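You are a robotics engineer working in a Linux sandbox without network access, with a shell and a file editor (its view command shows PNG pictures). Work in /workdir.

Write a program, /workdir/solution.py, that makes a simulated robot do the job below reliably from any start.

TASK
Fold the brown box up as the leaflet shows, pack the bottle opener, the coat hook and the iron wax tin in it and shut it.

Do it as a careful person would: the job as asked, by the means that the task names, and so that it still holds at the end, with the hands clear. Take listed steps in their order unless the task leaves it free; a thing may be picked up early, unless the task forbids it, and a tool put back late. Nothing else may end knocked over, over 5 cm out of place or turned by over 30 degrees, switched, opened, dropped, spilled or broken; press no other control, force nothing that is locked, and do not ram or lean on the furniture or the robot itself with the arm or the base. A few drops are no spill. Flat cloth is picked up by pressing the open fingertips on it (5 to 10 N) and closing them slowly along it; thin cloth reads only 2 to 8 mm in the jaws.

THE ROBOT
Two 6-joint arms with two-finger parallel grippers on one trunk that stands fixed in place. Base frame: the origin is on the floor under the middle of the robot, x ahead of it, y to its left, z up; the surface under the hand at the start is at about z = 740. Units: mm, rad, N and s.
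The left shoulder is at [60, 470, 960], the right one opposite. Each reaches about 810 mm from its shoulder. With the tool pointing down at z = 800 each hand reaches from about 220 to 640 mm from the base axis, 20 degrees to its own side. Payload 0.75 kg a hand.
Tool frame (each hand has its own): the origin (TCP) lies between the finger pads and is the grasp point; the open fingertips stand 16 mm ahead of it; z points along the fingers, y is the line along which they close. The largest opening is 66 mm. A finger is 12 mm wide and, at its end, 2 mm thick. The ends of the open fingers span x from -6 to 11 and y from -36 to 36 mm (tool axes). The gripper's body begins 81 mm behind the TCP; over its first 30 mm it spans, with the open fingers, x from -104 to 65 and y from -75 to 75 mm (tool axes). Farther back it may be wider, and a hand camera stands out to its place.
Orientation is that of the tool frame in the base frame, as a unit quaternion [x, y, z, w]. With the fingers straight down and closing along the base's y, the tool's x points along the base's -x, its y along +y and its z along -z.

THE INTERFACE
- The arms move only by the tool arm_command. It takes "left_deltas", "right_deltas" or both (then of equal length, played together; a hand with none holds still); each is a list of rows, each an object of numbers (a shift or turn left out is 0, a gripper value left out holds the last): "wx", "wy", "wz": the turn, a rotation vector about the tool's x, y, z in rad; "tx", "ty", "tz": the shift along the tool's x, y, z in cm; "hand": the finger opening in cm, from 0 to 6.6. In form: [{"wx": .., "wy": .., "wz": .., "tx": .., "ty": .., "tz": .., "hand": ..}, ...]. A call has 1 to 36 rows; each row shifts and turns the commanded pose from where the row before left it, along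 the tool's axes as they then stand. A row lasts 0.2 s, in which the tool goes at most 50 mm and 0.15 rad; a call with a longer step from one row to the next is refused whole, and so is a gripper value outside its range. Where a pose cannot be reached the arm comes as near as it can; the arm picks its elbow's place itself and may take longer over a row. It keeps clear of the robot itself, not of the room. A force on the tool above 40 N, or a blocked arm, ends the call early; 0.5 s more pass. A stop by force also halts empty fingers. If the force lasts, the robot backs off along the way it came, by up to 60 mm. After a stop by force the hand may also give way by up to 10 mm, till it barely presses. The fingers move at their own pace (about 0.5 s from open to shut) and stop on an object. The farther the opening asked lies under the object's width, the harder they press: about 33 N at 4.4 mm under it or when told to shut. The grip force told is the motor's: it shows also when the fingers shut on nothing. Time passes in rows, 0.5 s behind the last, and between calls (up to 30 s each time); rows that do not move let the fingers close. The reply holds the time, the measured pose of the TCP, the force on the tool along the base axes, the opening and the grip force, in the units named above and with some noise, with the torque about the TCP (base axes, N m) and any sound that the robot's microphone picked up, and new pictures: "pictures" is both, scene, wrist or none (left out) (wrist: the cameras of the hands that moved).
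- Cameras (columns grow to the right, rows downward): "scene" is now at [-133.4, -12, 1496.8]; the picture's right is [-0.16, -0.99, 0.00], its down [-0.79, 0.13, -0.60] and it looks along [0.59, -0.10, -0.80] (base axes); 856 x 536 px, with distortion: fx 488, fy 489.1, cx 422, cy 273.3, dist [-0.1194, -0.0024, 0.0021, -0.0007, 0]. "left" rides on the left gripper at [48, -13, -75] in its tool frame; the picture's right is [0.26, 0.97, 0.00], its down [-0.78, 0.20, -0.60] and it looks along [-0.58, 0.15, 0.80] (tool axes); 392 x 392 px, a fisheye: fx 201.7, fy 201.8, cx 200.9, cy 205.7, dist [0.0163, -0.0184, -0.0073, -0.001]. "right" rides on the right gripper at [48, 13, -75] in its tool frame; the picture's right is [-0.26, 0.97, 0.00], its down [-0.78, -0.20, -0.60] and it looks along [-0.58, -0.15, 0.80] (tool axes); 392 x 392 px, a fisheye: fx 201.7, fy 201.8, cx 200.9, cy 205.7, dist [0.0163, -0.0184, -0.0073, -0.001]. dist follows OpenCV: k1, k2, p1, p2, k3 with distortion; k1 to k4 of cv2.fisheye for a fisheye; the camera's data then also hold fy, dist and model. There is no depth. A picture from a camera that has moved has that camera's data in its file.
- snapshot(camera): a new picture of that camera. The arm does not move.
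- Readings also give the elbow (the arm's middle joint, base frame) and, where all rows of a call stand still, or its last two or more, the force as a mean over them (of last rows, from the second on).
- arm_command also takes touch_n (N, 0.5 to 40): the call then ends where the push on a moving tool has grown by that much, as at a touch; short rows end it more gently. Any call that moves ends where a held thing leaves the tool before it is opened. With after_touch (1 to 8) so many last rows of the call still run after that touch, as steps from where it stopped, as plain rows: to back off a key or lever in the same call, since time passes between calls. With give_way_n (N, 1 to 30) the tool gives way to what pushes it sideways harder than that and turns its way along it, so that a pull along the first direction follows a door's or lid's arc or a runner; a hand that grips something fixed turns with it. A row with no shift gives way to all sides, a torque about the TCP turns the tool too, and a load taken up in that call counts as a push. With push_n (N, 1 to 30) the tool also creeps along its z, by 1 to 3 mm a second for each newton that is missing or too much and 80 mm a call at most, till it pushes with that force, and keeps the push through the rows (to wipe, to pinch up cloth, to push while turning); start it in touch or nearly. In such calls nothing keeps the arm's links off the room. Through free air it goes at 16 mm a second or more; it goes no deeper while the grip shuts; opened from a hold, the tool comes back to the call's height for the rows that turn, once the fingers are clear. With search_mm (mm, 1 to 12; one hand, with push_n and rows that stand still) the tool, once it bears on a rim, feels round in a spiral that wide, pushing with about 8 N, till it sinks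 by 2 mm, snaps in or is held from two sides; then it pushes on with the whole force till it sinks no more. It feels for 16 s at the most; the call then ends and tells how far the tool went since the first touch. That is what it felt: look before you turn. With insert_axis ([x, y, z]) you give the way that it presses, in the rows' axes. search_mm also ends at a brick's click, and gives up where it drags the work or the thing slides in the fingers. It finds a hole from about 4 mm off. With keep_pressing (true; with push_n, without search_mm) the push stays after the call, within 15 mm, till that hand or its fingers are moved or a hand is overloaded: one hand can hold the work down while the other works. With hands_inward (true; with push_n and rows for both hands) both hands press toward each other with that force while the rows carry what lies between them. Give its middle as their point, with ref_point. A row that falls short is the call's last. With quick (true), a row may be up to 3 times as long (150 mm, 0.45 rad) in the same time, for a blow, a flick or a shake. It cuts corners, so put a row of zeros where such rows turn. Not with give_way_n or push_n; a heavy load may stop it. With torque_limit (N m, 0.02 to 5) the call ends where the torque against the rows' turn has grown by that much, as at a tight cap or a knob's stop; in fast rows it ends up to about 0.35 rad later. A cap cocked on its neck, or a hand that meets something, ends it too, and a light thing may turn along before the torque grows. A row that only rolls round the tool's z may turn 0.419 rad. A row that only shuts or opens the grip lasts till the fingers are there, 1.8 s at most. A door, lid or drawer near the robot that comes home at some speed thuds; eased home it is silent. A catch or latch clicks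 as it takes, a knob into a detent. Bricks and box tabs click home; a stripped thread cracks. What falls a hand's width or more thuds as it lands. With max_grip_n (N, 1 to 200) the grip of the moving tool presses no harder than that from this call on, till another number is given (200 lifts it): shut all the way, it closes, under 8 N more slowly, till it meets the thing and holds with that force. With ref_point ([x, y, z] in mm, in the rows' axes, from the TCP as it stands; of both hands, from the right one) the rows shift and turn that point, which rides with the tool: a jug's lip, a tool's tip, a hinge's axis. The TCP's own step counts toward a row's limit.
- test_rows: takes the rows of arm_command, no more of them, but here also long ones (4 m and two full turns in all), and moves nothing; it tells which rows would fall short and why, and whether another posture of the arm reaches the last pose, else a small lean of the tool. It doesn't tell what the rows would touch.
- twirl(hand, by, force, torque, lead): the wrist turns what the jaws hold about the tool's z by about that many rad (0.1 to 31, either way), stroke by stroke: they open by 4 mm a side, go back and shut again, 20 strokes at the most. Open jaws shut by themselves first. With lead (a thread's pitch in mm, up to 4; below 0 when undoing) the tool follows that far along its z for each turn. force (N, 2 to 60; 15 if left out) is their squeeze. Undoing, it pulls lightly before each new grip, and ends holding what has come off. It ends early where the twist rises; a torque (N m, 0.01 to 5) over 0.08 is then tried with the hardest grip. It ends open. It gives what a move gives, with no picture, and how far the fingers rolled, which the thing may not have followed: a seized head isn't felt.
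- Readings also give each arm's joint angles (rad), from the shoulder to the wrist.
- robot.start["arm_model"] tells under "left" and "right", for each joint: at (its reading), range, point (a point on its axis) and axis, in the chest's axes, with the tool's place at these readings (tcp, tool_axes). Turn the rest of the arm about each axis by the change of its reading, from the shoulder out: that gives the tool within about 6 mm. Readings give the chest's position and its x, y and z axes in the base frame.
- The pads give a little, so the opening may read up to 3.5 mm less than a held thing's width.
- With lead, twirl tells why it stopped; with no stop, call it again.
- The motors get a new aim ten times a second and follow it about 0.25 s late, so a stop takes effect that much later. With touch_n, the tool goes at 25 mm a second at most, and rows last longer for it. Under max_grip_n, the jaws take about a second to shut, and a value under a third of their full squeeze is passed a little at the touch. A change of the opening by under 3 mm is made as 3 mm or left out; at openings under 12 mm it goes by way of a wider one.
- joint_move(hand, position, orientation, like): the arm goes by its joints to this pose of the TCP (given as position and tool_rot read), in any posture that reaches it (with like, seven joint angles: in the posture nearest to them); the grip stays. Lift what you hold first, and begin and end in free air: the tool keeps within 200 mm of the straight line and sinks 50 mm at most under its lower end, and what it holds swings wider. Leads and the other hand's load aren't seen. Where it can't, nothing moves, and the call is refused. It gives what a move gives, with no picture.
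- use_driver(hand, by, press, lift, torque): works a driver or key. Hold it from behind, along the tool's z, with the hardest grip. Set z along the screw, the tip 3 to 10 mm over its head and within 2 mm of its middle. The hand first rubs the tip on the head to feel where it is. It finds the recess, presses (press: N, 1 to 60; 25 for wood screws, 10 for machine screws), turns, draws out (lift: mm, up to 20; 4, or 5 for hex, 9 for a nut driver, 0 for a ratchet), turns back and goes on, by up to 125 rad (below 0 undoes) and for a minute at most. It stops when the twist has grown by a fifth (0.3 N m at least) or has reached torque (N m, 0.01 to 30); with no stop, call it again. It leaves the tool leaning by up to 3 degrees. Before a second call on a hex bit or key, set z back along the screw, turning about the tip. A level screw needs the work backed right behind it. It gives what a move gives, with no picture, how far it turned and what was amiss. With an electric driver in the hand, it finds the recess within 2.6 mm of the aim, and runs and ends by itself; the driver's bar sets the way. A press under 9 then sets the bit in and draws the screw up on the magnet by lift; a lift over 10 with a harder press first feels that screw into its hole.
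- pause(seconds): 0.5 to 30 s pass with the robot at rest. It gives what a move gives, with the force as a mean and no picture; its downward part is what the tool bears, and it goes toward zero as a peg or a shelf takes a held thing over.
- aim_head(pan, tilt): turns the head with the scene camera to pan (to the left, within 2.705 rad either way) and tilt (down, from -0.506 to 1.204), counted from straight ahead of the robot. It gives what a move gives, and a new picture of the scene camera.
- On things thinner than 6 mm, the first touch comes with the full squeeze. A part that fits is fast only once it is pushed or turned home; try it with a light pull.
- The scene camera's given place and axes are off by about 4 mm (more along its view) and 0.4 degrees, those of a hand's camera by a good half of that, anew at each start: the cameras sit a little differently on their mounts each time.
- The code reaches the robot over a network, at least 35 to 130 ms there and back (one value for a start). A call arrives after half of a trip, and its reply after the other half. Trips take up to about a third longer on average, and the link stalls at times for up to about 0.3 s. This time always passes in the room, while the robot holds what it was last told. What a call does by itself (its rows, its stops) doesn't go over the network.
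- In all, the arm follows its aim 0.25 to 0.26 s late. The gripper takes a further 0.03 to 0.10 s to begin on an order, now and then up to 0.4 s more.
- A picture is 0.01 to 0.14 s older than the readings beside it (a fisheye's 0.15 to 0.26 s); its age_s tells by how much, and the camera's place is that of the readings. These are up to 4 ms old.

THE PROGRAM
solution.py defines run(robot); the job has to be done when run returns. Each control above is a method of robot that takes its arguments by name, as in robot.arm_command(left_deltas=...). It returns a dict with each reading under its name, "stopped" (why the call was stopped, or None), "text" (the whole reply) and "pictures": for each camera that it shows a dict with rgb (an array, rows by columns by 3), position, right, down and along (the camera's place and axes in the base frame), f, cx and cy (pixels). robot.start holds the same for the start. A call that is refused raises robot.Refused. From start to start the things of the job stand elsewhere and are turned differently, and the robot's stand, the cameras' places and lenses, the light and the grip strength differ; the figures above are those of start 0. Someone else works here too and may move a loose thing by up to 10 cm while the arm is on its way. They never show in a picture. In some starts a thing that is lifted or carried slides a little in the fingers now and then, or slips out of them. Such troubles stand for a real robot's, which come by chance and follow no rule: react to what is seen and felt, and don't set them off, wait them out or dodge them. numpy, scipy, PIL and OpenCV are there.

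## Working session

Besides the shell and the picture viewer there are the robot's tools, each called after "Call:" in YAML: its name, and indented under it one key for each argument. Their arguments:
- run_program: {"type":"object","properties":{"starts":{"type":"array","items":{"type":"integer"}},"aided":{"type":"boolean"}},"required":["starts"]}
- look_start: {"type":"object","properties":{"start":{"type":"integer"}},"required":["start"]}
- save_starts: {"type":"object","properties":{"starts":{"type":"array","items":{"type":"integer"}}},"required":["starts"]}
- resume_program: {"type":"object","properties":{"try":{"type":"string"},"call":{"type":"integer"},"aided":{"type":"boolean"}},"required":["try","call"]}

Start 0 reads:
time: 0.0
left_position: [352.6, 9.1, 1001.7]
left_tool_rot: [0.003, 1.0, 0.01, -0.008]
left_contact_force: [-0.8, 0.1, 0.4]
left_ft_torque: [-0.04, 0.03, 0.01]
left_finger_gap: 66.1
left_gripper_force: 0.0
left_joint angles: [1.004, 0.84, 0.0, 0.442, 0.003, 1.885, 0.998]
left_elbow: [201.1, 248.1, 1116.0]
right_position: [417.6, -318.1, 1058.3]
right_tool_rot: [0.0, 1.0, -0.004, -0.009]
right_contact_force: [-0.8, 0.4, 0.1]
right_ft_torque: [-0.01, 0.02, -0.01]
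right_finger_gap: 66.1
right_gripper_force: 0.1
right_joint angles: [0.401, 0.112, 0.0, 1.438, 0.0, 1.613, 0.4]
right_elbow: [145.1, -433.9, 1252.1]
chest position: [-0.0, -0.1, 960.1]
chest axes: [[1.0, 0.0, 0.0], [0.0, 1.0, 0.0], [0.0, 0.0, 1.0]]
head pan, tilt: [-0.162, 0.93]
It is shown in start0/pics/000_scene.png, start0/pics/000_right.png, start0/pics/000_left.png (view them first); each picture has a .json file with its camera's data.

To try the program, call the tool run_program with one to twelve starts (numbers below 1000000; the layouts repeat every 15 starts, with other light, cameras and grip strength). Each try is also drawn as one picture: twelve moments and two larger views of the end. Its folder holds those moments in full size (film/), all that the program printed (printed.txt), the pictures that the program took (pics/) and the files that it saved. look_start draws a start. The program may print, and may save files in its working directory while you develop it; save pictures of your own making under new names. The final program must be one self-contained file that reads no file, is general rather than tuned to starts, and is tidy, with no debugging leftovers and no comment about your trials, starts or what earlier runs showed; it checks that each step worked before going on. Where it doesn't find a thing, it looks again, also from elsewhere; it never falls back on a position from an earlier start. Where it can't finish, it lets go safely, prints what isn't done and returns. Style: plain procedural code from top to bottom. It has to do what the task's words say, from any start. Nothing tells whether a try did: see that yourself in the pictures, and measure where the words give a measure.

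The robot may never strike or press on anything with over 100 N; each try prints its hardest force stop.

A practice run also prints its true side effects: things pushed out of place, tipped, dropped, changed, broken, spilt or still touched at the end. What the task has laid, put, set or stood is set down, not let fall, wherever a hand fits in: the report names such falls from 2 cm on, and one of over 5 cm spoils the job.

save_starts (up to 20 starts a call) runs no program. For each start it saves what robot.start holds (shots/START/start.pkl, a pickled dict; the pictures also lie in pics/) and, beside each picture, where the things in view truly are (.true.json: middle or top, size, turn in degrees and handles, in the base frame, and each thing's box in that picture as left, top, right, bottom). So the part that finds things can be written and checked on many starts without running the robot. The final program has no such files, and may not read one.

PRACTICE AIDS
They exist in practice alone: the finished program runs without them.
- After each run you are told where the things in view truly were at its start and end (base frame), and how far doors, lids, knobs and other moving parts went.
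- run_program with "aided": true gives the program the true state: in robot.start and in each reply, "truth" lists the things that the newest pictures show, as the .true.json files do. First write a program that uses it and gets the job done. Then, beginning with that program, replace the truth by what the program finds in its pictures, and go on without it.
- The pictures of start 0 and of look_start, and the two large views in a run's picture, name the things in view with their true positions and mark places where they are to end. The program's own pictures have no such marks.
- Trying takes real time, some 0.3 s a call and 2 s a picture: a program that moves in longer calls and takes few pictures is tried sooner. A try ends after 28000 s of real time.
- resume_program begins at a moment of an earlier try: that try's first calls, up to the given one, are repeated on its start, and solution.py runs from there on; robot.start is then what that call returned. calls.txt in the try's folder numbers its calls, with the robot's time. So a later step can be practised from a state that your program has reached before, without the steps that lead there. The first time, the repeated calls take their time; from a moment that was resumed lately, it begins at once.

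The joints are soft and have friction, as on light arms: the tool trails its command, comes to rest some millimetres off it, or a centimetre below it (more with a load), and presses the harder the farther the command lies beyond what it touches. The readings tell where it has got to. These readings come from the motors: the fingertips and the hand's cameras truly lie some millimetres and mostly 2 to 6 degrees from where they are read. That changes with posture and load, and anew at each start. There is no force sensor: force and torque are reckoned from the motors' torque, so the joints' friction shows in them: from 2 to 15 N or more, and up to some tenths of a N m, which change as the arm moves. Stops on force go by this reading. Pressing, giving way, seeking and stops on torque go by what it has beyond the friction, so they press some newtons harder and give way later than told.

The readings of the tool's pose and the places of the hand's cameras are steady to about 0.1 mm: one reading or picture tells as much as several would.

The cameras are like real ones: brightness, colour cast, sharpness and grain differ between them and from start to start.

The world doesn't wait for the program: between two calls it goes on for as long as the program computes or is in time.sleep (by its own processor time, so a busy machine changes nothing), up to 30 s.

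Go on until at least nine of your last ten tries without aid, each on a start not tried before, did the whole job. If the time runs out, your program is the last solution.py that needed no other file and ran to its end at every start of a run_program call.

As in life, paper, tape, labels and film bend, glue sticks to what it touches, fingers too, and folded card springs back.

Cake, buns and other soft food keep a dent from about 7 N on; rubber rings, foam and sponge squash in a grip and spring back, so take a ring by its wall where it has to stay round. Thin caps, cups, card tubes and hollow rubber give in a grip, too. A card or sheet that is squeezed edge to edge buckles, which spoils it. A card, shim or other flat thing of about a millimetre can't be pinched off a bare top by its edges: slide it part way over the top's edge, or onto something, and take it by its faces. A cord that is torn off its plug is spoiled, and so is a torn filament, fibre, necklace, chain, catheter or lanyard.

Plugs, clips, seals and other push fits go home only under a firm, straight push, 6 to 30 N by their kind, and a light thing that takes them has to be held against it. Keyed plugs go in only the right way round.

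```bash
cd /workdir; ls -laR . | head -50; cat start0/pics/*.json; nproc; free -g
```

```text
.:
total 16
drwxr-xr-x  4 agent agent 4096 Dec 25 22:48 .
drwxr-xr-x 22 root  root  4096 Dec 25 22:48 ..
drwxr-xr-x  2 agent agent 4096 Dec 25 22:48 pics
drwxr-xr-x  3 agent agent 4096 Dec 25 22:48 start0

./pics:
total 8
drwxr-xr-x 2 agent agent 4096 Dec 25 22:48 .
drwxr-xr-x 4 agent agent 4096 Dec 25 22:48 ..

./start0:
total 12
drwxr-xr-x 3 agent agent 4096 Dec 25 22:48 .
drwxr-xr-x 4 agent agent 4096 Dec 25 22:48 ..
drwxr-xr-x 2 agent agent 4096 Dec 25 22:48 pics

./start0/pics:
total 1116
drwxr-xr-x 2 agent agent   4096 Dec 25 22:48 .
drwxr-xr-x 3 agent agent   4096 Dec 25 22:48 ..
-rw-r--r-- 1 agent agent    271 Jan  1  1970 000_left.json
-rw-r--r-- 1 agent agent 242590 Jan  1  1970 000_left.png
-rw-r--r-- 1 agent agent    276 Jan  1  1970 000_right.json
-rw-r--r-- 1 agent agent 201572 Jan  1  1970 000_right.png
-rw-r--r-- 1 agent agent    278 Jan  1  1970 000_scene.json
-rw-r--r-- 1 agent agent 669282 Jan  1  1970 000_scene.png
{"position": [305.0, -4.2, 1076.0], "right": [-0.2501, 0.968, 0.0218], "down": [0.7856, 0.1897, 0.5889], "along": [0.5659, 0.1644, -0.8079], "f": 201.7, "cx": 200.9, "cy": 205.7, "fy": 201.8, "dist": [0.0163, -0.0184, -0.0073, -0.001], "model": "fisheye", "age_s": 0.215}{"position": [370.9, -305.6, 1134.3], "right": [0.2549, 0.9669, -0.0122], "down": [0.7863, -0.1999, 0.5846], "along": [0.5628, -0.1585, -0.8113], "f": 201.7, "cx": 200.9, "cy": 205.7, "fy": 201.8, "dist": [0.0163, -0.0184, -0.0073, -0.001], "model": "fisheye", "age_s": 0.175}{"position": [-133.4, -12.0, 1496.8], "right": [-0.1611, -0.9869, 0.0], "down": [-0.7913, 0.1291, -0.5976], "along": [0.5898, -0.0963, -0.8018], "f": 488.0, "cx": 422.0, "cy": 273.3, "fy": 489.1, "dist": [-0.1194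, -0.0024, 0.0021, -0.0007, 0], "model": "radial", "age_s": 0.036}2
               total        used        free      shared  buff/cache   available
Mem:               3           0           3           0           0           3
Swap:              0           0           0
```

View /workdir/start0/pics/000_scene.png

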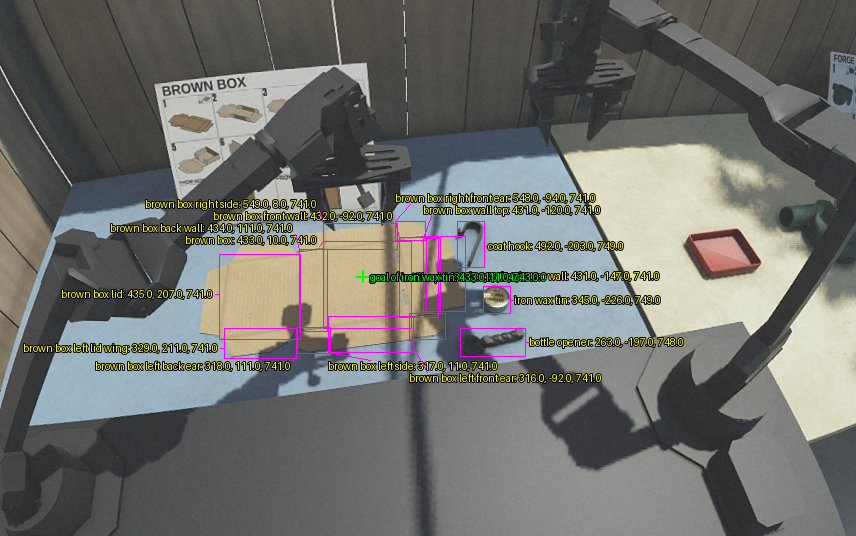

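View /workdir/start0/pics/000_right.png

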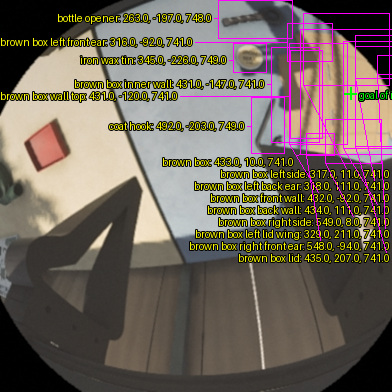

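View /workdir/start0/pics/000_left.png

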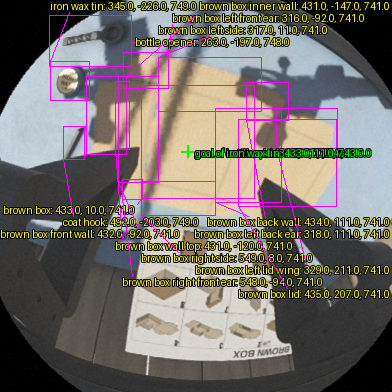

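Call:
save_starts:
  starts: [0,1,2,3,4,5,6,7,8,9,10,11,12,13,14]

```text
shots/0: start.pkl, pics/000_scene.true.json, pics/000_right.true.json, pics/000_left.true.json
shots/1: start.pkl, pics/000_scene.true.json, pics/000_right.true.json, pics/000_left.true.json
shots/2: start.pkl, pics/000_scene.true.json, pics/000_right.true.json, pics/000_left.true.json
shots/3: start.pkl, pics/000_scene.true.json, pics/000_right.true.json, pics/000_left.true.json
shots/4: start.pkl, pics/000_scene.true.json, pics/000_right.true.json, pics/000_left.true.json
shots/5: start.pkl, pics/000_scene.true.json, pics/000_right.true.json, pics/000_left.true.json
shots/6: start.pkl, pics/000_scene.true.json, pics/000_right.true.json, pics/000_left.true.json
shots/7: start.pkl, pics/000_scene.true.json, pics/000_right.true.json, pics/000_left.true.json
shots/8: start.pkl, pics/000_scene.true.json, pics/000_right.true.json, pics/000_left.true.json
shots/9: start.pkl, pics/000_scene.true.json, pics/000_right.true.json, pics/000_left.true.json
shots/10: start.pkl, pics/000_scene.true.json, pics/000_right.true.json, pics/000_left.true.json
shots/11: start.pkl, pics/000_scene.true.json, pics/000_right.true.json, pics/000_left.true.json
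shots/12: start.pkl, pics/000_scene.true.json, pics/000_right.true.json, pics/000_left.true.json
shots/13: start.pkl, pics/000_scene.true.json, pics/000_right.true.json, pics/000_left.true.json
shots/14: start.pkl, pics/000_scene.true.json, pics/000_right.true.json, pics/000_left.true.json
```

```bash
cd /workdir; ls -R shots/0; cat shots/0/pics/000_scene.true.json; python3 -c "
import pickle
d=pickle.load(open('shots/0/start.pkl','rb'))
for k,v in d.items():
    if k=='pictures':
        for c,p in v.items(): print(c,{a:(b if a!='rgb' else b.shape) for a,b in p.items()})
    else: print(k,repr(v))
"; python3 -V; pip list 2>/dev/null
```

```text
shots/0:
pics
start.pkl

shots/0/pics:
000_left.json
000_left.png
000_left.true.json
000_right.json
000_right.png
000_right.true.json
000_scene.json
000_scene.png
000_scene.true.json
{"time_s": 0.0, "things": [{"name": "brown box", "centre": [433.0, 10.0, 741.0], "size": [183.0, 153.0, 3.0], "yaw": -1.0, "tilt": 0, "foot_top_z": [740.0, 743.0], "box": [323, 241, 411, 328]}, {"name": "bottle opener", "centre": [263.0, -197.0, 748.0], "size": [116.0, 39.0, 16.0], "yaw": 95.0, "tilt": 0, "foot_top_z": [740.0, 756.0], "box": [460, 328, 525, 356]}, {"name": "brown box inside", "top": [433.0, 11.0, 743.0], "size": [156.0, 116.0], "yaw": -1.0}, {"name": "coat hook", "centre": [492.0, -203.0, 749.0], "size": [107.0, 50.0, 18.0], "yaw": 150.0, "tilt": 0, "foot_top_z": [740.0, 758.0], "box": [457, 221, 484, 267]}, {"name": "iron wax tin", "centre": [345.0, -226.0, 749.0], "size": [49.0, 49.0, 19.0], "yaw": 75.0, "tilt": 0, "foot_top_z": [740.0, 759.0], "box": [483, 286, 510, 313]}, {"name": "brown box left side", "centre": [317.0, 11.0, 741.0], "moves": "turns", "axis": [0.01, 1.0, 0.0], "pivot": [341.0, 10.0, 741.0], "now": 0.0, "shut_open":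 [90.0, 0.0], "box": [328, 316, 413, 352]}, {"name": "brown box left front ear", "centre": [316.0, -92.0, 741.0], "handles": [[325.0, -115.0, 741.0]], "moves": "turns", "axis": [-1.0, 0.01, 0.0], "pivot": [315.0, -63.0, 741.0], "now": -0.0, "shut_open": [90.0, 0.0], "box": [409, 313, 445, 339]}, {"name": "brown box left back ear", "centre": [318.0, 111.0, 741.0], "handles": [[328.0, 132.0, 741.0]], "moves": "turns", "axis": [1.0, -0.01, 0.0], "pivot": [317.0, 84.0, 741.0], "now": 0.0, "shut_open": [90.0, 0.0], "box": [297, 327, 330, 353]}, {"name": "brown box front wall", "centre": [432.0, -92.0, 741.0], "moves": "turns", "axis": [-1.0, 0.01, 0.0], "pivot": [432.0, -67.0, 741.0], "now": -0.0, "shut_open": [90.0, 0.0], "box": [399, 237, 438, 317]}, {"name": "brown box back wall", "centre": [434.0, 111.0, 741.0], "moves": "turns", "axis": [1.0, -0.01, 0.0], "pivot": [433.0, 86.0, 741.0], "now": -0.0, "shut_open": [90.0, 0.0], "box": [299, 249, 327, 331]}, {"name": "brown box wall top", "centre": [431.0, -120.0, 741.0], "moves": "turns", "axis": [-1.0, 0.01, 0.0], "pivot": [431.0, -116.0, 741.0], "now": -0.0, "shut_open": [90.0, 0.0], "box": [423, 238, 440, 311]}, {"name": "brown box inner wall", "centre": [431.0, -147.0, 741.0], "handles": [[431.0, -163.0, 741.0]], "moves": "turns", "axis": [-1.0, 0.01, 0.0], "pivot": [431.0, -123.0, 741.0], "now": -0.0, "shut_open": [90.0, 0.0], "box": [426, 236, 465, 311]}, {"name": "brown box right side", "centre": [549.0, 8.0, 741.0], "moves": "turns", "axis": [-0.01, -1.0, 0.0], "pivot": [524.0, 9.0, 741.0], "now": 0.0, "shut_open": [90.0, 0.0], "box": [323, 223, 397, 249]}, {"name": "brown box left lid wing", "centre": [329.0, 211.0, 741.0], "handles": [[315.0, 222.0, 741.0]], "moves": "turns", "axis": [0.01, 1.0, 0.0], "pivot": [348.0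, 208.0, 741.0], "now": 0.0, "shut_open": [90.0, 0.0], "box": [224, 328, 296, 358]}, {"name": "brown box right front ear", "centre": [548.0, -94.0, 741.0], "handles": [[543.0, -117.0, 741.0]], "moves": "turns", "axis": [-1.0, 0.01, 0.0], "pivot": [549.0, -65.0, 741.0], "now": -0.0, "shut_open": [90.0, 0.0], "box": [395, 221, 425, 240]}, {"name": "brown box lid", "centre": [435.0, 207.0, 741.0], "moves": "turns", "axis": [1.0, -0.01, 0.0], "pivot": [434.0, 135.0, 741.0], "now": 0.0, "shut_open": [90.0, 0.0], "box": [219, 254, 300, 339]}]}stopped None
text 'time: 0.0\nleft_position: [352.6, 9.1, 1001.7]\nleft_tool_rot: [0.003, 1.0, 0.01, -0.008]\nleft_contact_force: [-0.8, 0.1, 0.4]\nleft_ft_torque: [-0.04, 0.03, 0.01]\nleft_finger_gap: 66.1\nleft_gripper_force: 0.0\nleft_joint angles: [1.004, 0.84, 0.0, 0.442, 0.003, 1.885, 0.998]\nleft_elbow: [201.1, 248.1, 1116.0]\nright_position: [417.6, -318.1, 1058.3]\nright_tool_rot: [0.0, 1.0, -0.004, -0.009]\nright_contact_force: [-0.8, 0.4, 0.1]\nright_ft_torque: [-0.01, 0.02, -0.01]\nright_finger_gap: 66.1\nright_gripper_force: 0.1\nright_joint angles: [0.401, 0.112, 0.0, 1.438, 0.0, 1.613, 0.4]\nright_elbow: [145.1, -433.9, 1252.1]\nchest position: [-0.0, -0.1, 960.1]\nchest axes: [[1.0, 0.0, 0.0], [0.0, 1.0, 0.0], [0.0, 0.0, 1.0]]\nhead pan, tilt: [-0.162, 0.93]'
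time 0.0
left_position [352.6, 9.1, 1001.7]
left_tool_rot [0.003, 1.0, 0.01, -0.008]
left_contact_force [-0.8, 0.1, 0.4]
left_ft_torque [-0.04, 0.03, 0.01]
left_finger_gap 66.1
left_gripper_force 0.0
left_joint angles [1.004, 0.84, 0.0, 0.442, 0.003, 1.885, 0.998]
left_elbow [201.1, 248.1, 1116.0]
right_position [417.6, -318.1, 1058.3]
right_tool_rot [0.0, 1.0, -0.004, -0.009]
right_contact_force [-0.8, 0.4, 0.1]
right_ft_torque [-0.01, 0.02, -0.01]
right_finger_gap 66.1
right_gripper_force 0.1
right_joint angles [0.401, 0.112, 0.0, 1.438, 0.0, 1.613, 0.4]
right_elbow [145.1, -433.9, 1252.1]
chest position [-0.0, -0.1, 960.1]
chest axes [[1.0, 0.0, 0.0], [0.0, 1.0, 0.0], [0.0, 0.0, 1.0]]
head pan, tilt [-0.162, 0.93]
scene {'position': array([-133.4,  -12. , 1496.8]), 'right': array([-0.1611, -0.9869,  0.    ]), 'down': array([-0.7913,  0.1291, -0.5976]), 'along': array([ 0.5898, -0.0963, -0.8018]), 'f': 488.0, 'cx': 422.0, 'cy': 273.3, 'fy': 489.1, 'dist': array([-0.1194, -0.0024,  0.0021, -0.0007,  0.    ]), 'model': 'radial', 'age_s': 0.036, 'rgb': (536, 856, 3)}
right {'position': array([ 370.9, -305.6, 1134.3]), 'right': array([ 0.2549,  0.9669, -0.0122]), 'down': array([ 0.7863, -0.1999,  0.5846]), 'along': array([ 0.5628, -0.1585, -0.8113]), 'f': 201.7, 'cx': 200.9, 'cy': 205.7, 'fy': 201.8, 'dist': array([ 0.0163, -0.0184, -0.0073, -0.001 ]), 'model': 'fisheye', 'age_s': 0.175, 'rgb': (392, 392, 3)}
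left {'position': array([ 305. ,   -4.2, 1076. ]), 'right': array([-0.2501,  0.968 ,  0.0218]), 'down': array([0.7856, 0.1897, 0.5889]), 'along': array([ 0.5659,  0.1644, -0.8079]), 'f': 201.7, 'cx': 200.9, 'cy': 205.7, 'fy': 201.8, 'dist': array([ 0.0163, -0.0184, -0.0073, -0.001 ]), 'model': 'fisheye', 'age_s': 0.215, 'rgb': (392, 392, 3)}
arm_model {'left': {'at': [1.00426, 0.83985, 0.0, 0.44192, 0.00297, 1.88443, 0.99833], 'range': [[-3.05433, 3.05433], [-1.81514, 1.22173], [0.0, 0.0], [0.03491, 3.10669], [-3.05433, 3.05433], [-1.8326, 2.19911], [-3.05433, 3.05433]], 'point': [[60.0, 470.0, -48.1], [60.0, 470.0, 0.0], [60.0, 470.0, 0.0], [201.2, 248.0, 155.9], [304.1, 86.2, 212.9], [355.6, 5.4, 241.4], [354.0, 7.4, 136.7]], 'axis': [[0.0, 0.0, -1.0], [0.8437, 0.5368, 0.0], [0.0, 0.0, 0.0], [0.8437, 0.5368, 0.0], [-0.5145, 0.8088, -0.2849], [0.8442, 0.5361, -0.0028], [0.0156, -0.0193, 0.9997]], 'slides': [False, False, False, False, False, False, False], 'tcp': [352.6, 9.2, 41.7], 'tool_axes': [[-0.9999, 0.0059, 0.0149], [0.0061, 0.9998, 0.0192], [-0.0148, 0.0193, -0.9997]]}, 'right': {'at': [0.40125, 0.111, 0.0, 1.4378, 0.00035, 1.61268, 0.39985], 'range': [[-3.05433, 3.05433], [-1.81514, 1.22173], [0.0, 0.0], [0.03491, 3.10669], [-3.05433, 3.05433], [-1.8326, 2.19911], [-3.05433, 3.05433]], 'point': [[60.0, -470.0, -48.0], [60.0, -470.0, 0.0], [60.0, -470.0, 0.0], [145.1, -433.9, 291.6], [329.2, -355.8, 295.9], [421.2, -316.7, 298.1], [419.3, -317.5, 193.4]], 'axis': [[0.0, 0.0, 1.0], [-0.3906, 0.9206, 0.0], [0.0, 0.0, 0.0], [-0.3906, 0.9206, 0.0], [0.9203, 0.3905, 0.022], [-0.3906, 0.9205, 0.0004], [-0.0185, -0.0074, -0.9998]], 'slides': [False, False, False, False, False, False, False], 'tcp': [417.6, -318.2, 98.4], 'tool_axes': [[-0.9998, -0.0006, 0.0177], [-0.0008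, 1.0, -0.0074], [-0.0177, -0.0074, -0.9998]]}}
Python 3.13.15
```

```bash
cd /workdir; python3 -c "
from PIL import Image
ims=[Image.open(f'shots/{i}/pics/000_scene.png') for i in range(15)]
for k in range(0,15,4):
    W=Image.new('RGB',(856*2,536*2))
    for j,im in enumerate(ims[k:k+4]): W.paste(im,((j%2)*856,(j//2)*536))
    W.save(f'pics/all{k}.png')
"
```

```text
(no output)
```

View /workdir/pics/all0.png

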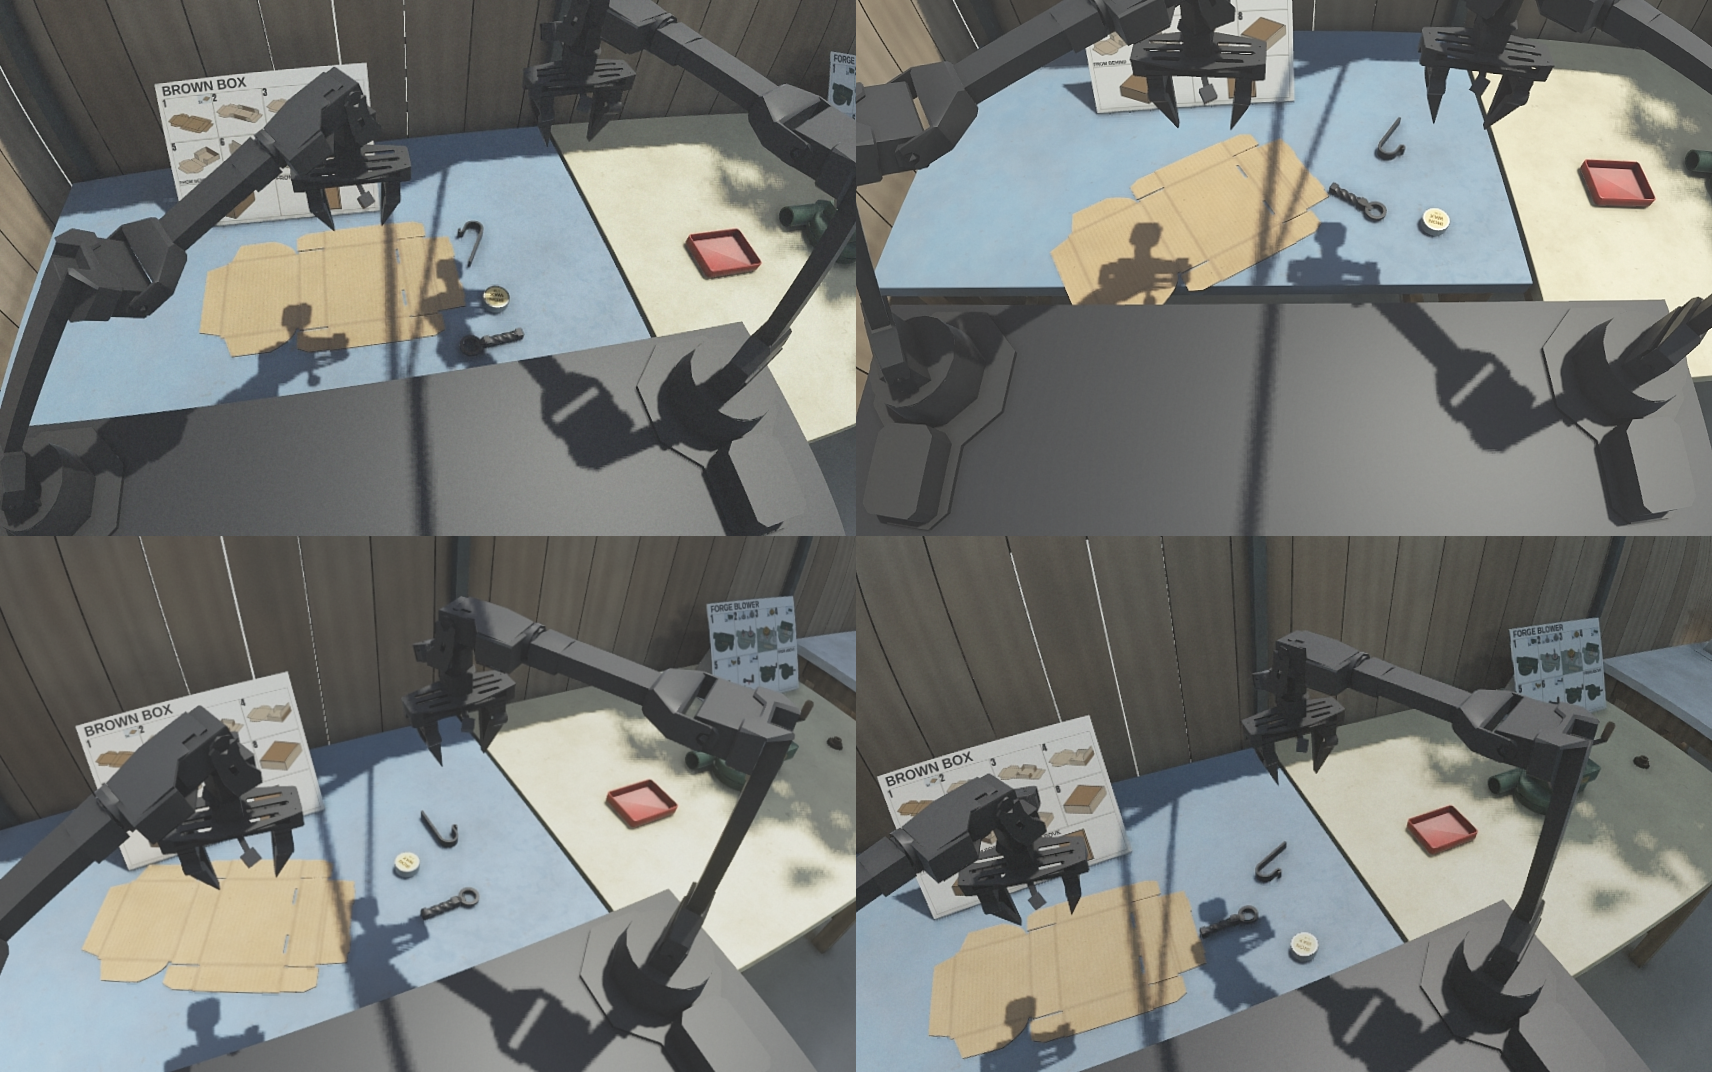

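View /workdir/pics/all4.png

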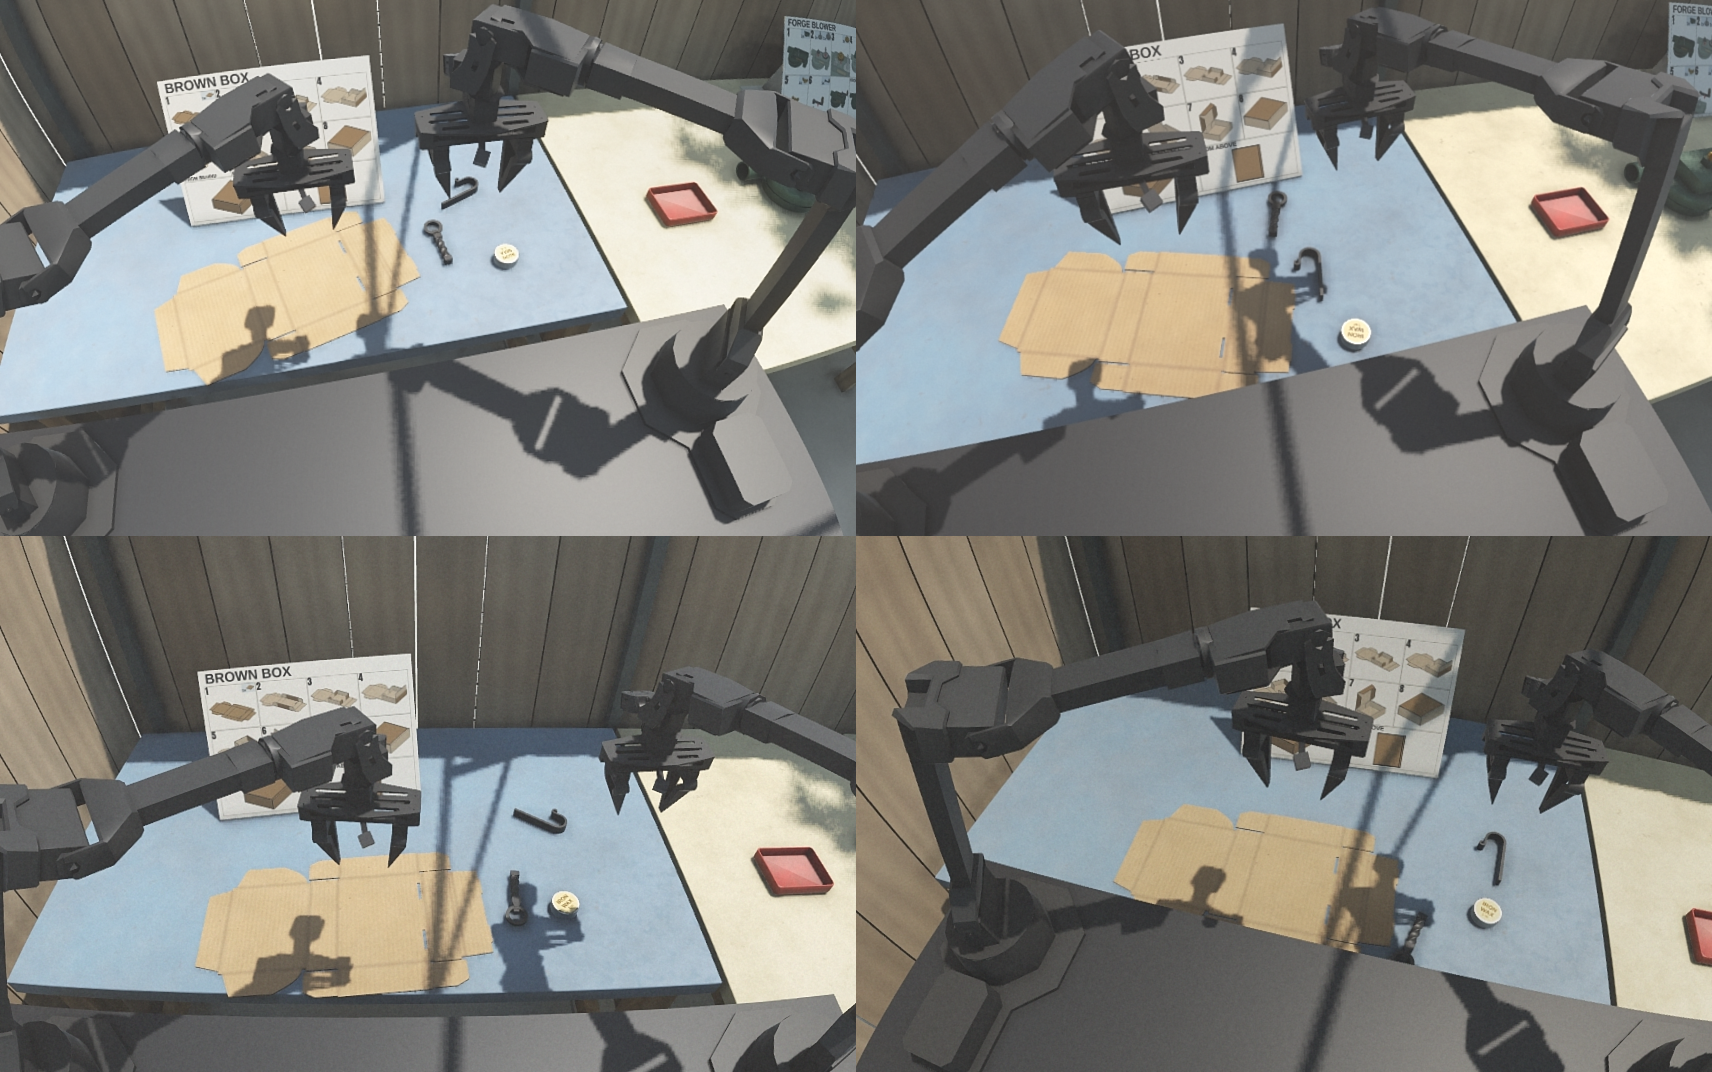

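View /workdir/pics/all8.png

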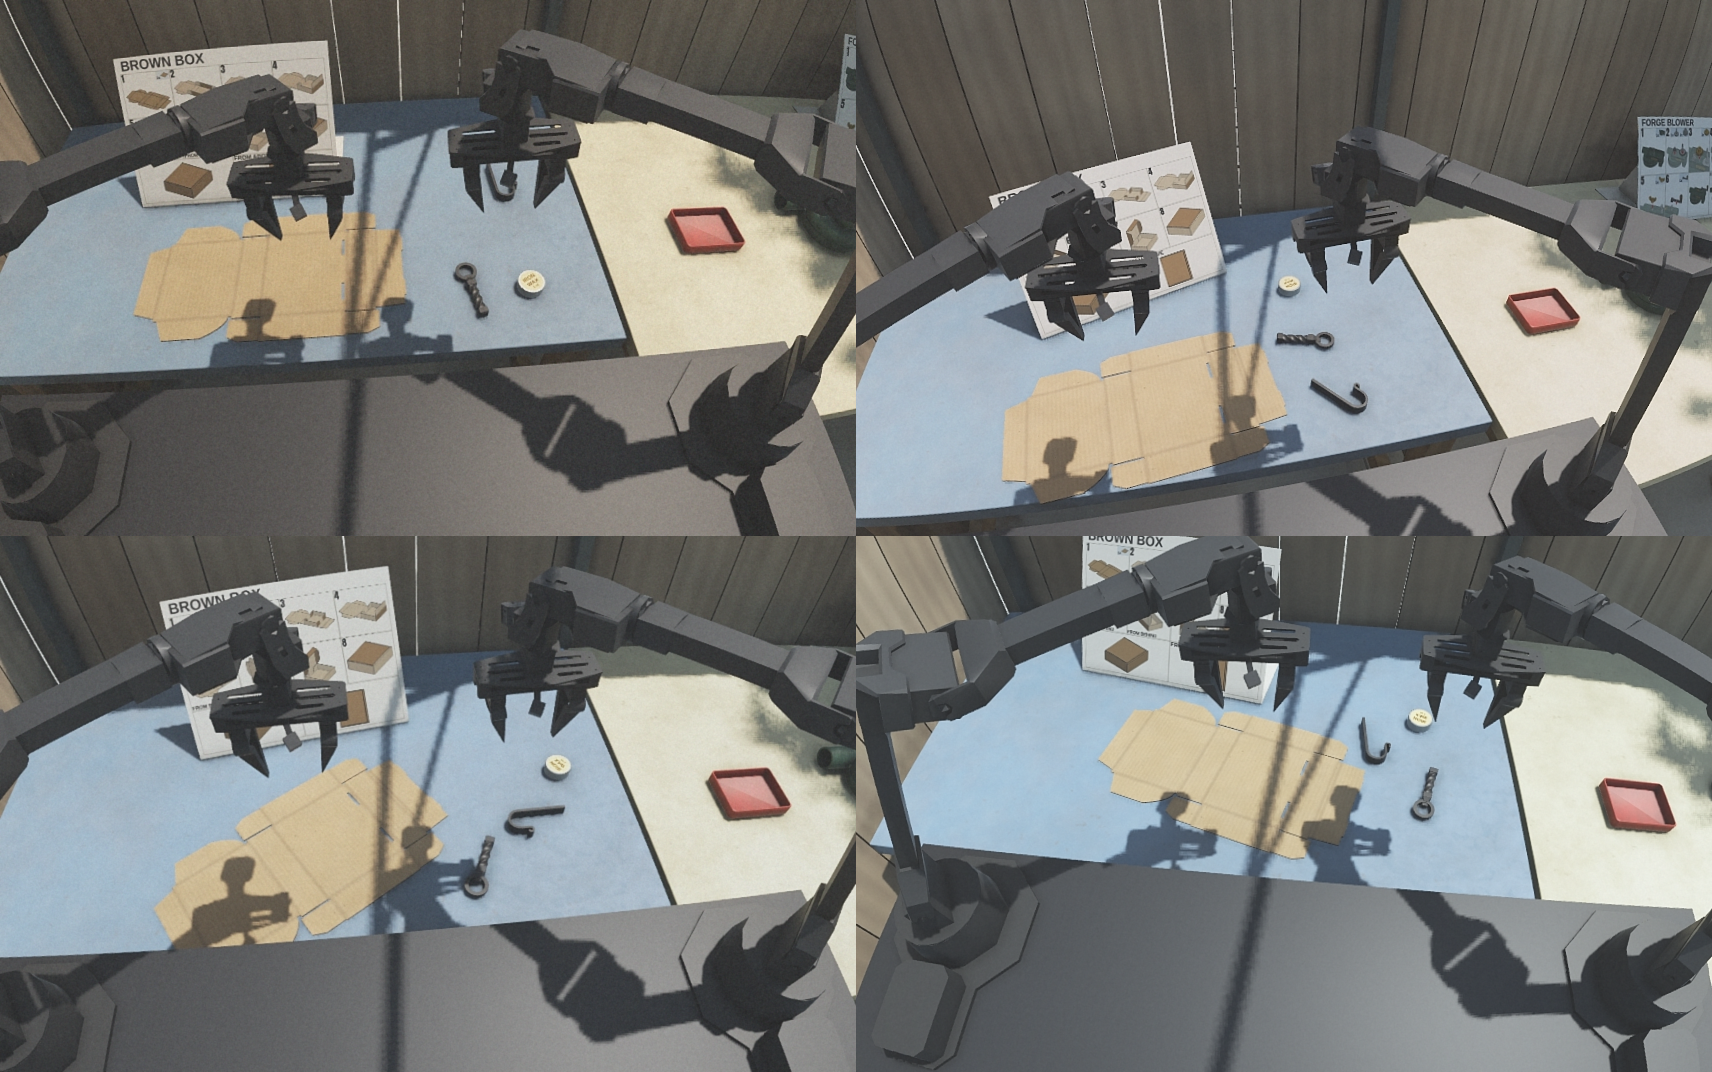

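View /workdir/pics/all12.png

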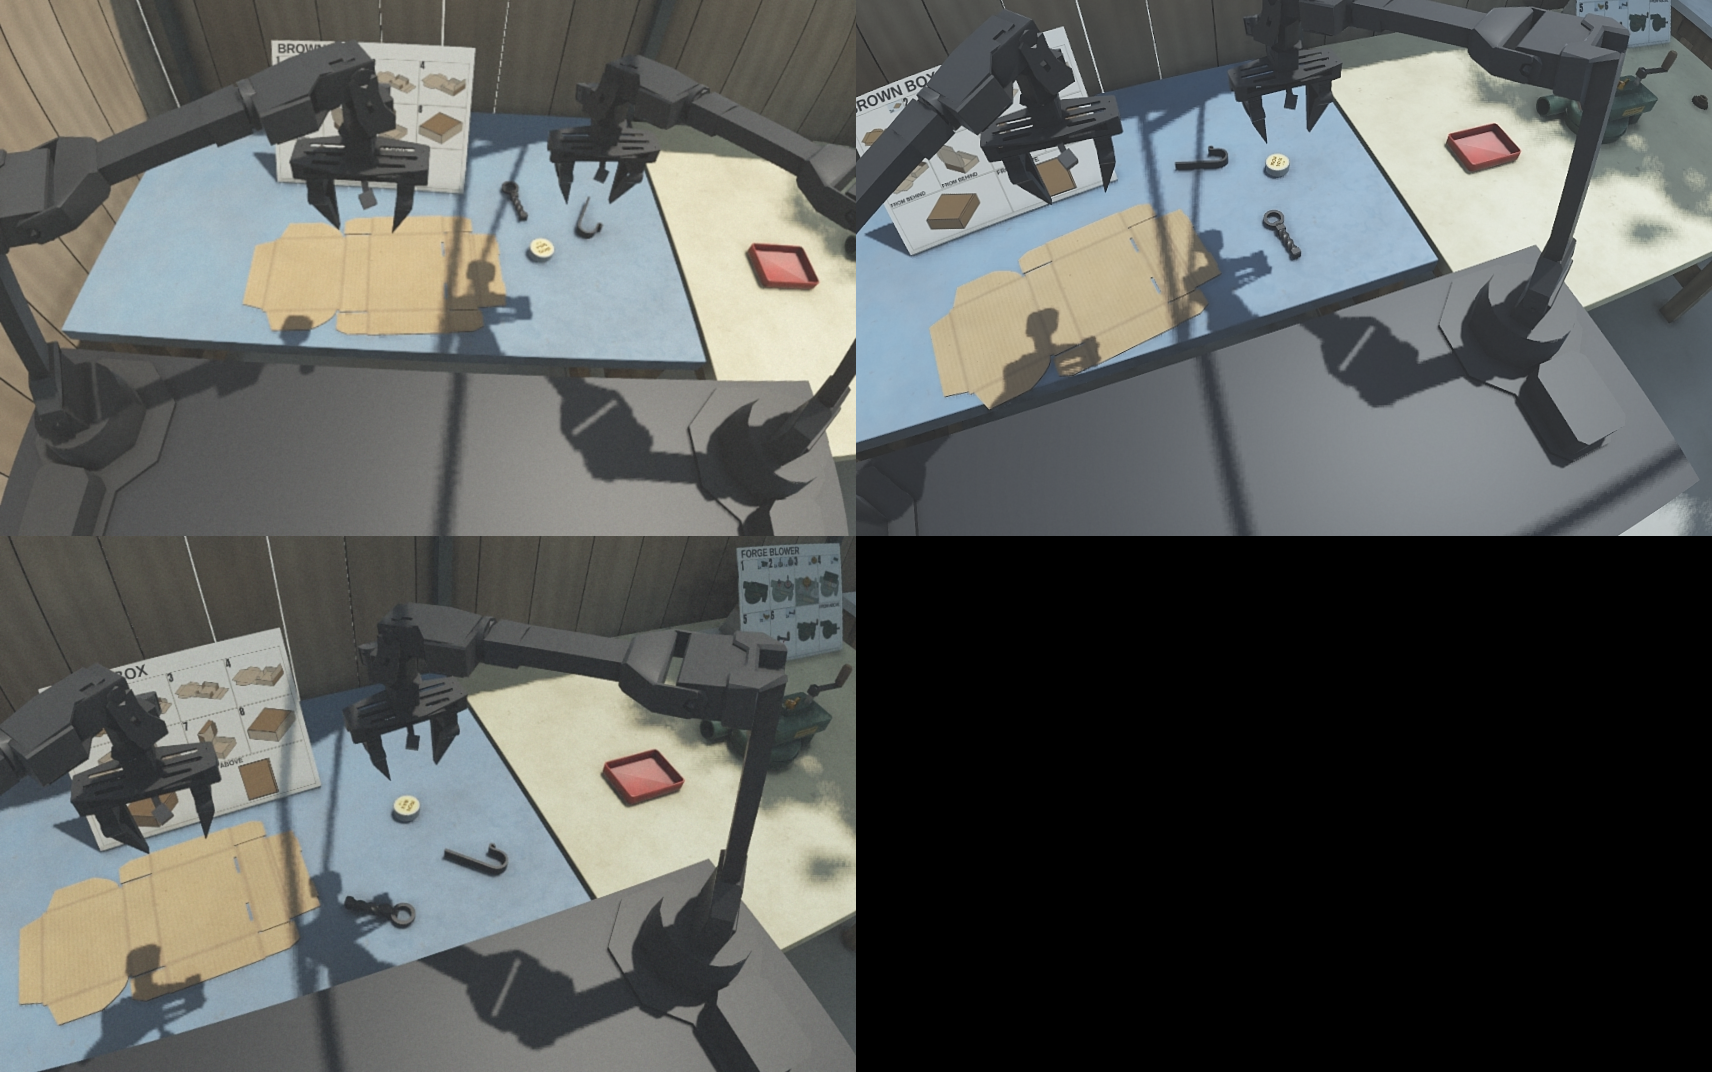

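```bash
cd /workdir; python3 -c "
import json,pickle
for i in range(15):
    T={}
    for c in ['scene','left','right']:
        for t in json.load(open(f'shots/{i}/pics/000_{c}.true.json'))['things']: T[t['name']]=t
    d=pickle.load(open(f'shots/{i}/start.pkl','rb'))
    print(i, d['left_position'],d['right_position'],d['head pan, tilt'],d['pictures']['scene']['position'],d['chest position'])
    for n,t in T.items():
        if 'size' in t: print('    ',n,t.get('centre',t.get('top')),t['size'],t['yaw'])
    print('    ',[n for n in T if 'size' not in T[n]].__len__())
"
```

```text
0 [352.6, 9.1, 1001.7] [417.6, -318.1, 1058.3] [-0.162, 0.93] [-133.4  -12.  1496.8] [-0.0, -0.1, 960.1]
     brown box [433.0, 10.0, 741.0] [183.0, 153.0, 3.0] -1.0
     bottle opener [263.0, -197.0, 748.0] [116.0, 39.0, 16.0] 95.0
     brown box inside [433.0, 11.0, 743.0] [156.0, 116.0] -1.0
     coat hook [492.0, -203.0, 749.0] [107.0, 50.0, 18.0] 150.0
     iron wax tin [345.0, -226.0, 749.0] [49.0, 49.0, 19.0] 75.0
     11
1 [341.6, 92.3, 1034.6] [344.3, -237.0, 1042.3] [-0.009, 1.054] [-1.4020e+02 -6.0000e-01  1.4881e+03] [0.2, -0.1, 960.1]
     brown box [424.0, 103.0, 741.0] [183.0, 153.0, 3.0] 31.0
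     bottle opener [426.0, -146.0, 748.0] [116.0, 39.0, 16.0] -125.0
     brown box inside [423.0, 105.0, 743.0] [156.0, 116.0] 31.0
     coat hook [578.0, -239.0, 749.0] [107.0, 50.0, 18.0] -35.0
     iron wax tin [378.0, -281.0, 749.0] [49.0, 49.0, 19.0] 72.0
     11
2 [287.3, 31.3, 1050.3] [386.3, -294.0, 1065.0] [-0.374, 0.771] [-129.8  -30.1 1509.3] [-0.1, 0.1, 960.0]
     brown box [448.0, 73.0, 741.0] [183.0, 153.0, 3.0] -21.0
     bottle opener [345.0, -273.0, 748.0] [116.0, 39.0, 16.0] -87.0
     brown box inside [448.0, 75.0, 743.0] [156.0, 116.0] -21.0
     coat hook [528.0, -336.0, 749.0] [107.0, 50.0, 18.0] 5.0
     iron wax tin [459.0, -231.0, 749.0] [49.0, 49.0, 19.0] 28.0
     11
3 [335.5, 109.3, 996.7] [415.6, -300.3, 1045.6] [-0.401, 0.744] [-129.7  -32.8 1511.5] [0.1, -0.1, 959.9]
     brown box [419.0, 82.0, 741.0] [183.0, 153.0, 3.0] -3.0
     bottle opener [387.0, -159.0, 748.0] [116.0, 39.0, 16.0] -87.0
     brown box inside [419.0, 84.0, 743.0] [156.0, 116.0] -3.0
     coat hook [484.0, -299.0, 749.0] [107.0, 50.0, 18.0] -64.0
     iron wax tin [283.0, -265.0, 749.0] [49.0, 49.0, 19.0] 41.0
     11
4 [349.1, 53.7, 995.8] [306.3, -177.2, 1068.5] [-0.197, 0.929] [-133.9  -14.6 1496.9] [0.2, 0.0, 960.0]
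     brown box [441.0, 74.0, 741.0] [183.0, 153.0, 3.0] 15.0
     bottle opener [479.0, -175.0, 748.0] [116.0, 39.0, 16.0] 7.0
     brown box inside [441.0, 76.0, 743.0] [156.0, 116.0] 15.0
     coat hook [613.0, -243.0, 749.0] [107.0, 50.0, 18.0] 113.0
     iron wax tin [413.0, -295.0, 749.0] [49.0, 49.0, 19.0] 102.0
     11
5 [288.4, 24.3, 1060.0] [432.7, -284.5, 980.8] [-0.248, 0.922] [-134.3  -18.4 1497.4] [0.0, 0.1, 959.9]
     brown box [367.0, 11.0, 741.0] [183.0, 153.0, 3.0] -18.0
     bottle opener [563.0, -195.0, 748.0] [116.0, 39.0, 16.0] -20.0
     brown box inside [367.0, 13.0, 743.0] [156.0, 116.0] -18.0
     coat hook [404.0, -214.0, 749.0] [107.0, 50.0, 18.0] 166.0
     iron wax tin [265.0, -255.0, 749.0] [49.0, 49.0, 19.0] 66.0
     11
6 [345.0, 74.7, 969.0] [424.0, -325.0, 987.0] [-0.007, 0.764] [-1.2390e+02 -7.0000e-01  1.5098e+03] [0.1, 0.0, 960.0]
     brown box [399.0, 69.0, 741.0] [183.0, 153.0, 3.0] 5.0
     bottle opener [433.0, -167.0, 748.0] [116.0, 39.0, 16.0] 175.0
     brown box inside [398.0, 71.0, 743.0] [156.0, 116.0] 5.0
     coat hook [636.0, -250.0, 749.0] [107.0, 50.0, 18.0] 56.0
     iron wax tin [413.0, -251.0, 749.0] [49.0, 49.0, 19.0] -52.0
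     11
7 [273.0, 97.9, 1058.0] [371.7, -189.2, 1003.8] [0.244, 0.881] [-131.9   18.9 1500.5] [0.2, 0.1, 959.9]
     brown box [323.0, 109.0, 741.0] [183.0, 153.0, 3.0] 2.0
     bottle opener [255.0, -104.0, 748.0] [116.0, 39.0, 16.0] 165.0
     brown box inside [323.0, 111.0, 743.0] [156.0, 116.0] 2.0
     coat hook [462.0, -233.0, 749.0] [107.0, 50.0, 18.0] 172.0
     iron wax tin [338.0, -226.0, 749.0] [49.0, 49.0, 19.0] -113.0
     11
8 [333.5, 117.9, 980.9] [319.7, -149.5, 1025.6] [-0.086, 0.937] [-133.1   -6.3 1496.2] [-0.1, -0.0, 960.0]
     brown box [441.0, 164.0, 741.0] [183.0, 153.0, 3.0] 0.0
     bottle opener [375.0, -138.0, 748.0] [116.0, 39.0, 16.0] 12.0
     brown box inside [441.0, 166.0, 743.0] [156.0, 116.0] 0.0
     coat hook [643.0, -240.0, 749.0] [107.0, 50.0, 18.0] 4.0
     iron wax tin [375.0, -242.0, 749.0] [49.0, 49.0, 19.0] -61.0
     11
9 [333.2, 117.5, 1041.3] [358.3, -214.4, 1044.4] [-0.197, 0.726] [-123.9  -16.7 1513. ] [-0.0, 0.1, 960.1]
     brown box [410.0, 57.0, 741.0] [183.0, 153.0, 3.0] 7.0
     bottle opener [505.0, -202.0, 748.0] [116.0, 39.0, 16.0] -104.0
     brown box inside [410.0, 59.0, 743.0] [156.0, 116.0] 7.0
     coat hook [374.0, -240.0, 749.0] [107.0, 50.0, 18.0] 39.0
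     iron wax tin [659.0, -203.0, 749.0] [49.0, 49.0, 19.0] 107.0
     11
10 [333.6, 116.3, 1014.6] [370.4, -192.6, 1007.9] [-0.082, 0.913] [-131.6   -6.2 1498.2] [0.3, 0.0, 960.1]
     brown box [406.0, 96.0, 741.0] [183.0, 153.0, 3.0] 34.0
     bottle opener [322.0, -144.0, 748.0] [116.0, 39.0, 16.0] 157.0
     brown box inside [405.0, 97.0, 743.0] [156.0, 116.0] 34.0
     coat hook [400.0, -255.0, 749.0] [107.0, 50.0, 18.0] -89.0
     iron wax tin [521.0, -321.0, 749.0] [49.0, 49.0, 19.0] 31.0
     11
11 [340.6, 95.3, 1027.8] [366.5, -199.4, 1003.6] [0.099, 0.986] [-136.2    7.2 1492.7] [0.1, -0.1, 959.9]
     brown box [424.0, 92.0, 741.0] [183.0, 153.0, 3.0] -15.0
     bottle opener [414.0, -218.0, 748.0] [116.0, 39.0, 16.0] 165.0
     brown box inside [424.0, 93.0, 743.0] [156.0, 116.0] -15.0
     coat hook [531.0, -126.0, 749.0] [107.0, 50.0, 18.0] 5.0
     iron wax tin [593.0, -215.0, 749.0] [49.0, 49.0, 19.0] 67.0
     11
12 [275.4, 90.9, 1053.6] [407.5, -227.5, 987.2] [0.045, 0.929] [-132.5    3.4 1496.9] [0.1, 0.0, 960.1]
     brown box [431.0, 54.0, 741.0] [183.0, 153.0, 3.0] 4.0
     bottle opener [628.0, -167.0, 748.0] [116.0, 39.0, 16.0] 15.0
     brown box inside [431.0, 56.0, 743.0] [156.0, 116.0] 4.0
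     coat hook [582.0, -328.0, 749.0] [107.0, 50.0, 18.0] -23.0
     iron wax tin [488.0, -208.0, 749.0] [49.0, 49.0, 19.0] 119.0
     11
13 [349.0, 53.1, 1034.2] [410.4, -246.4, 989.7] [-0.358, 0.977] [-139.8  -25.1 1493.3] [-0.2, 0.0, 960.0]
     brown box [413.0, 79.0, 741.0] [183.0, 153.0, 3.0] 10.0
     bottle opener [403.0, -243.0, 748.0] [116.0, 39.0, 16.0] 6.0
     brown box inside [413.0, 81.0, 743.0] [156.0, 116.0] 10.0
     coat hook [646.0, -157.0, 749.0] [107.0, 50.0, 18.0] 73.0
     iron wax tin [570.0, -294.0, 749.0] [49.0, 49.0, 19.0] -35.0
     11
14 [331.8, 121.4, 1020.6] [373.6, -184.5, 997.6] [-0.332, 0.852] [-132.4  -25.6 1502.9] [-0.0, -0.1, 960.0]
     brown box [431.0, 166.0, 741.0] [183.0, 153.0, 3.0] 5.0
     bottle opener [318.0, -108.0, 748.0] [116.0, 39.0, 16.0] -123.0
     brown box inside [431.0, 168.0, 743.0] [156.0, 116.0] 5.0
     coat hook [366.0, -299.0, 749.0] [107.0, 50.0, 18.0] 46.0
     iron wax tin [504.0, -215.0, 749.0] [49.0, 49.0, 19.0] 140.0
     11
```

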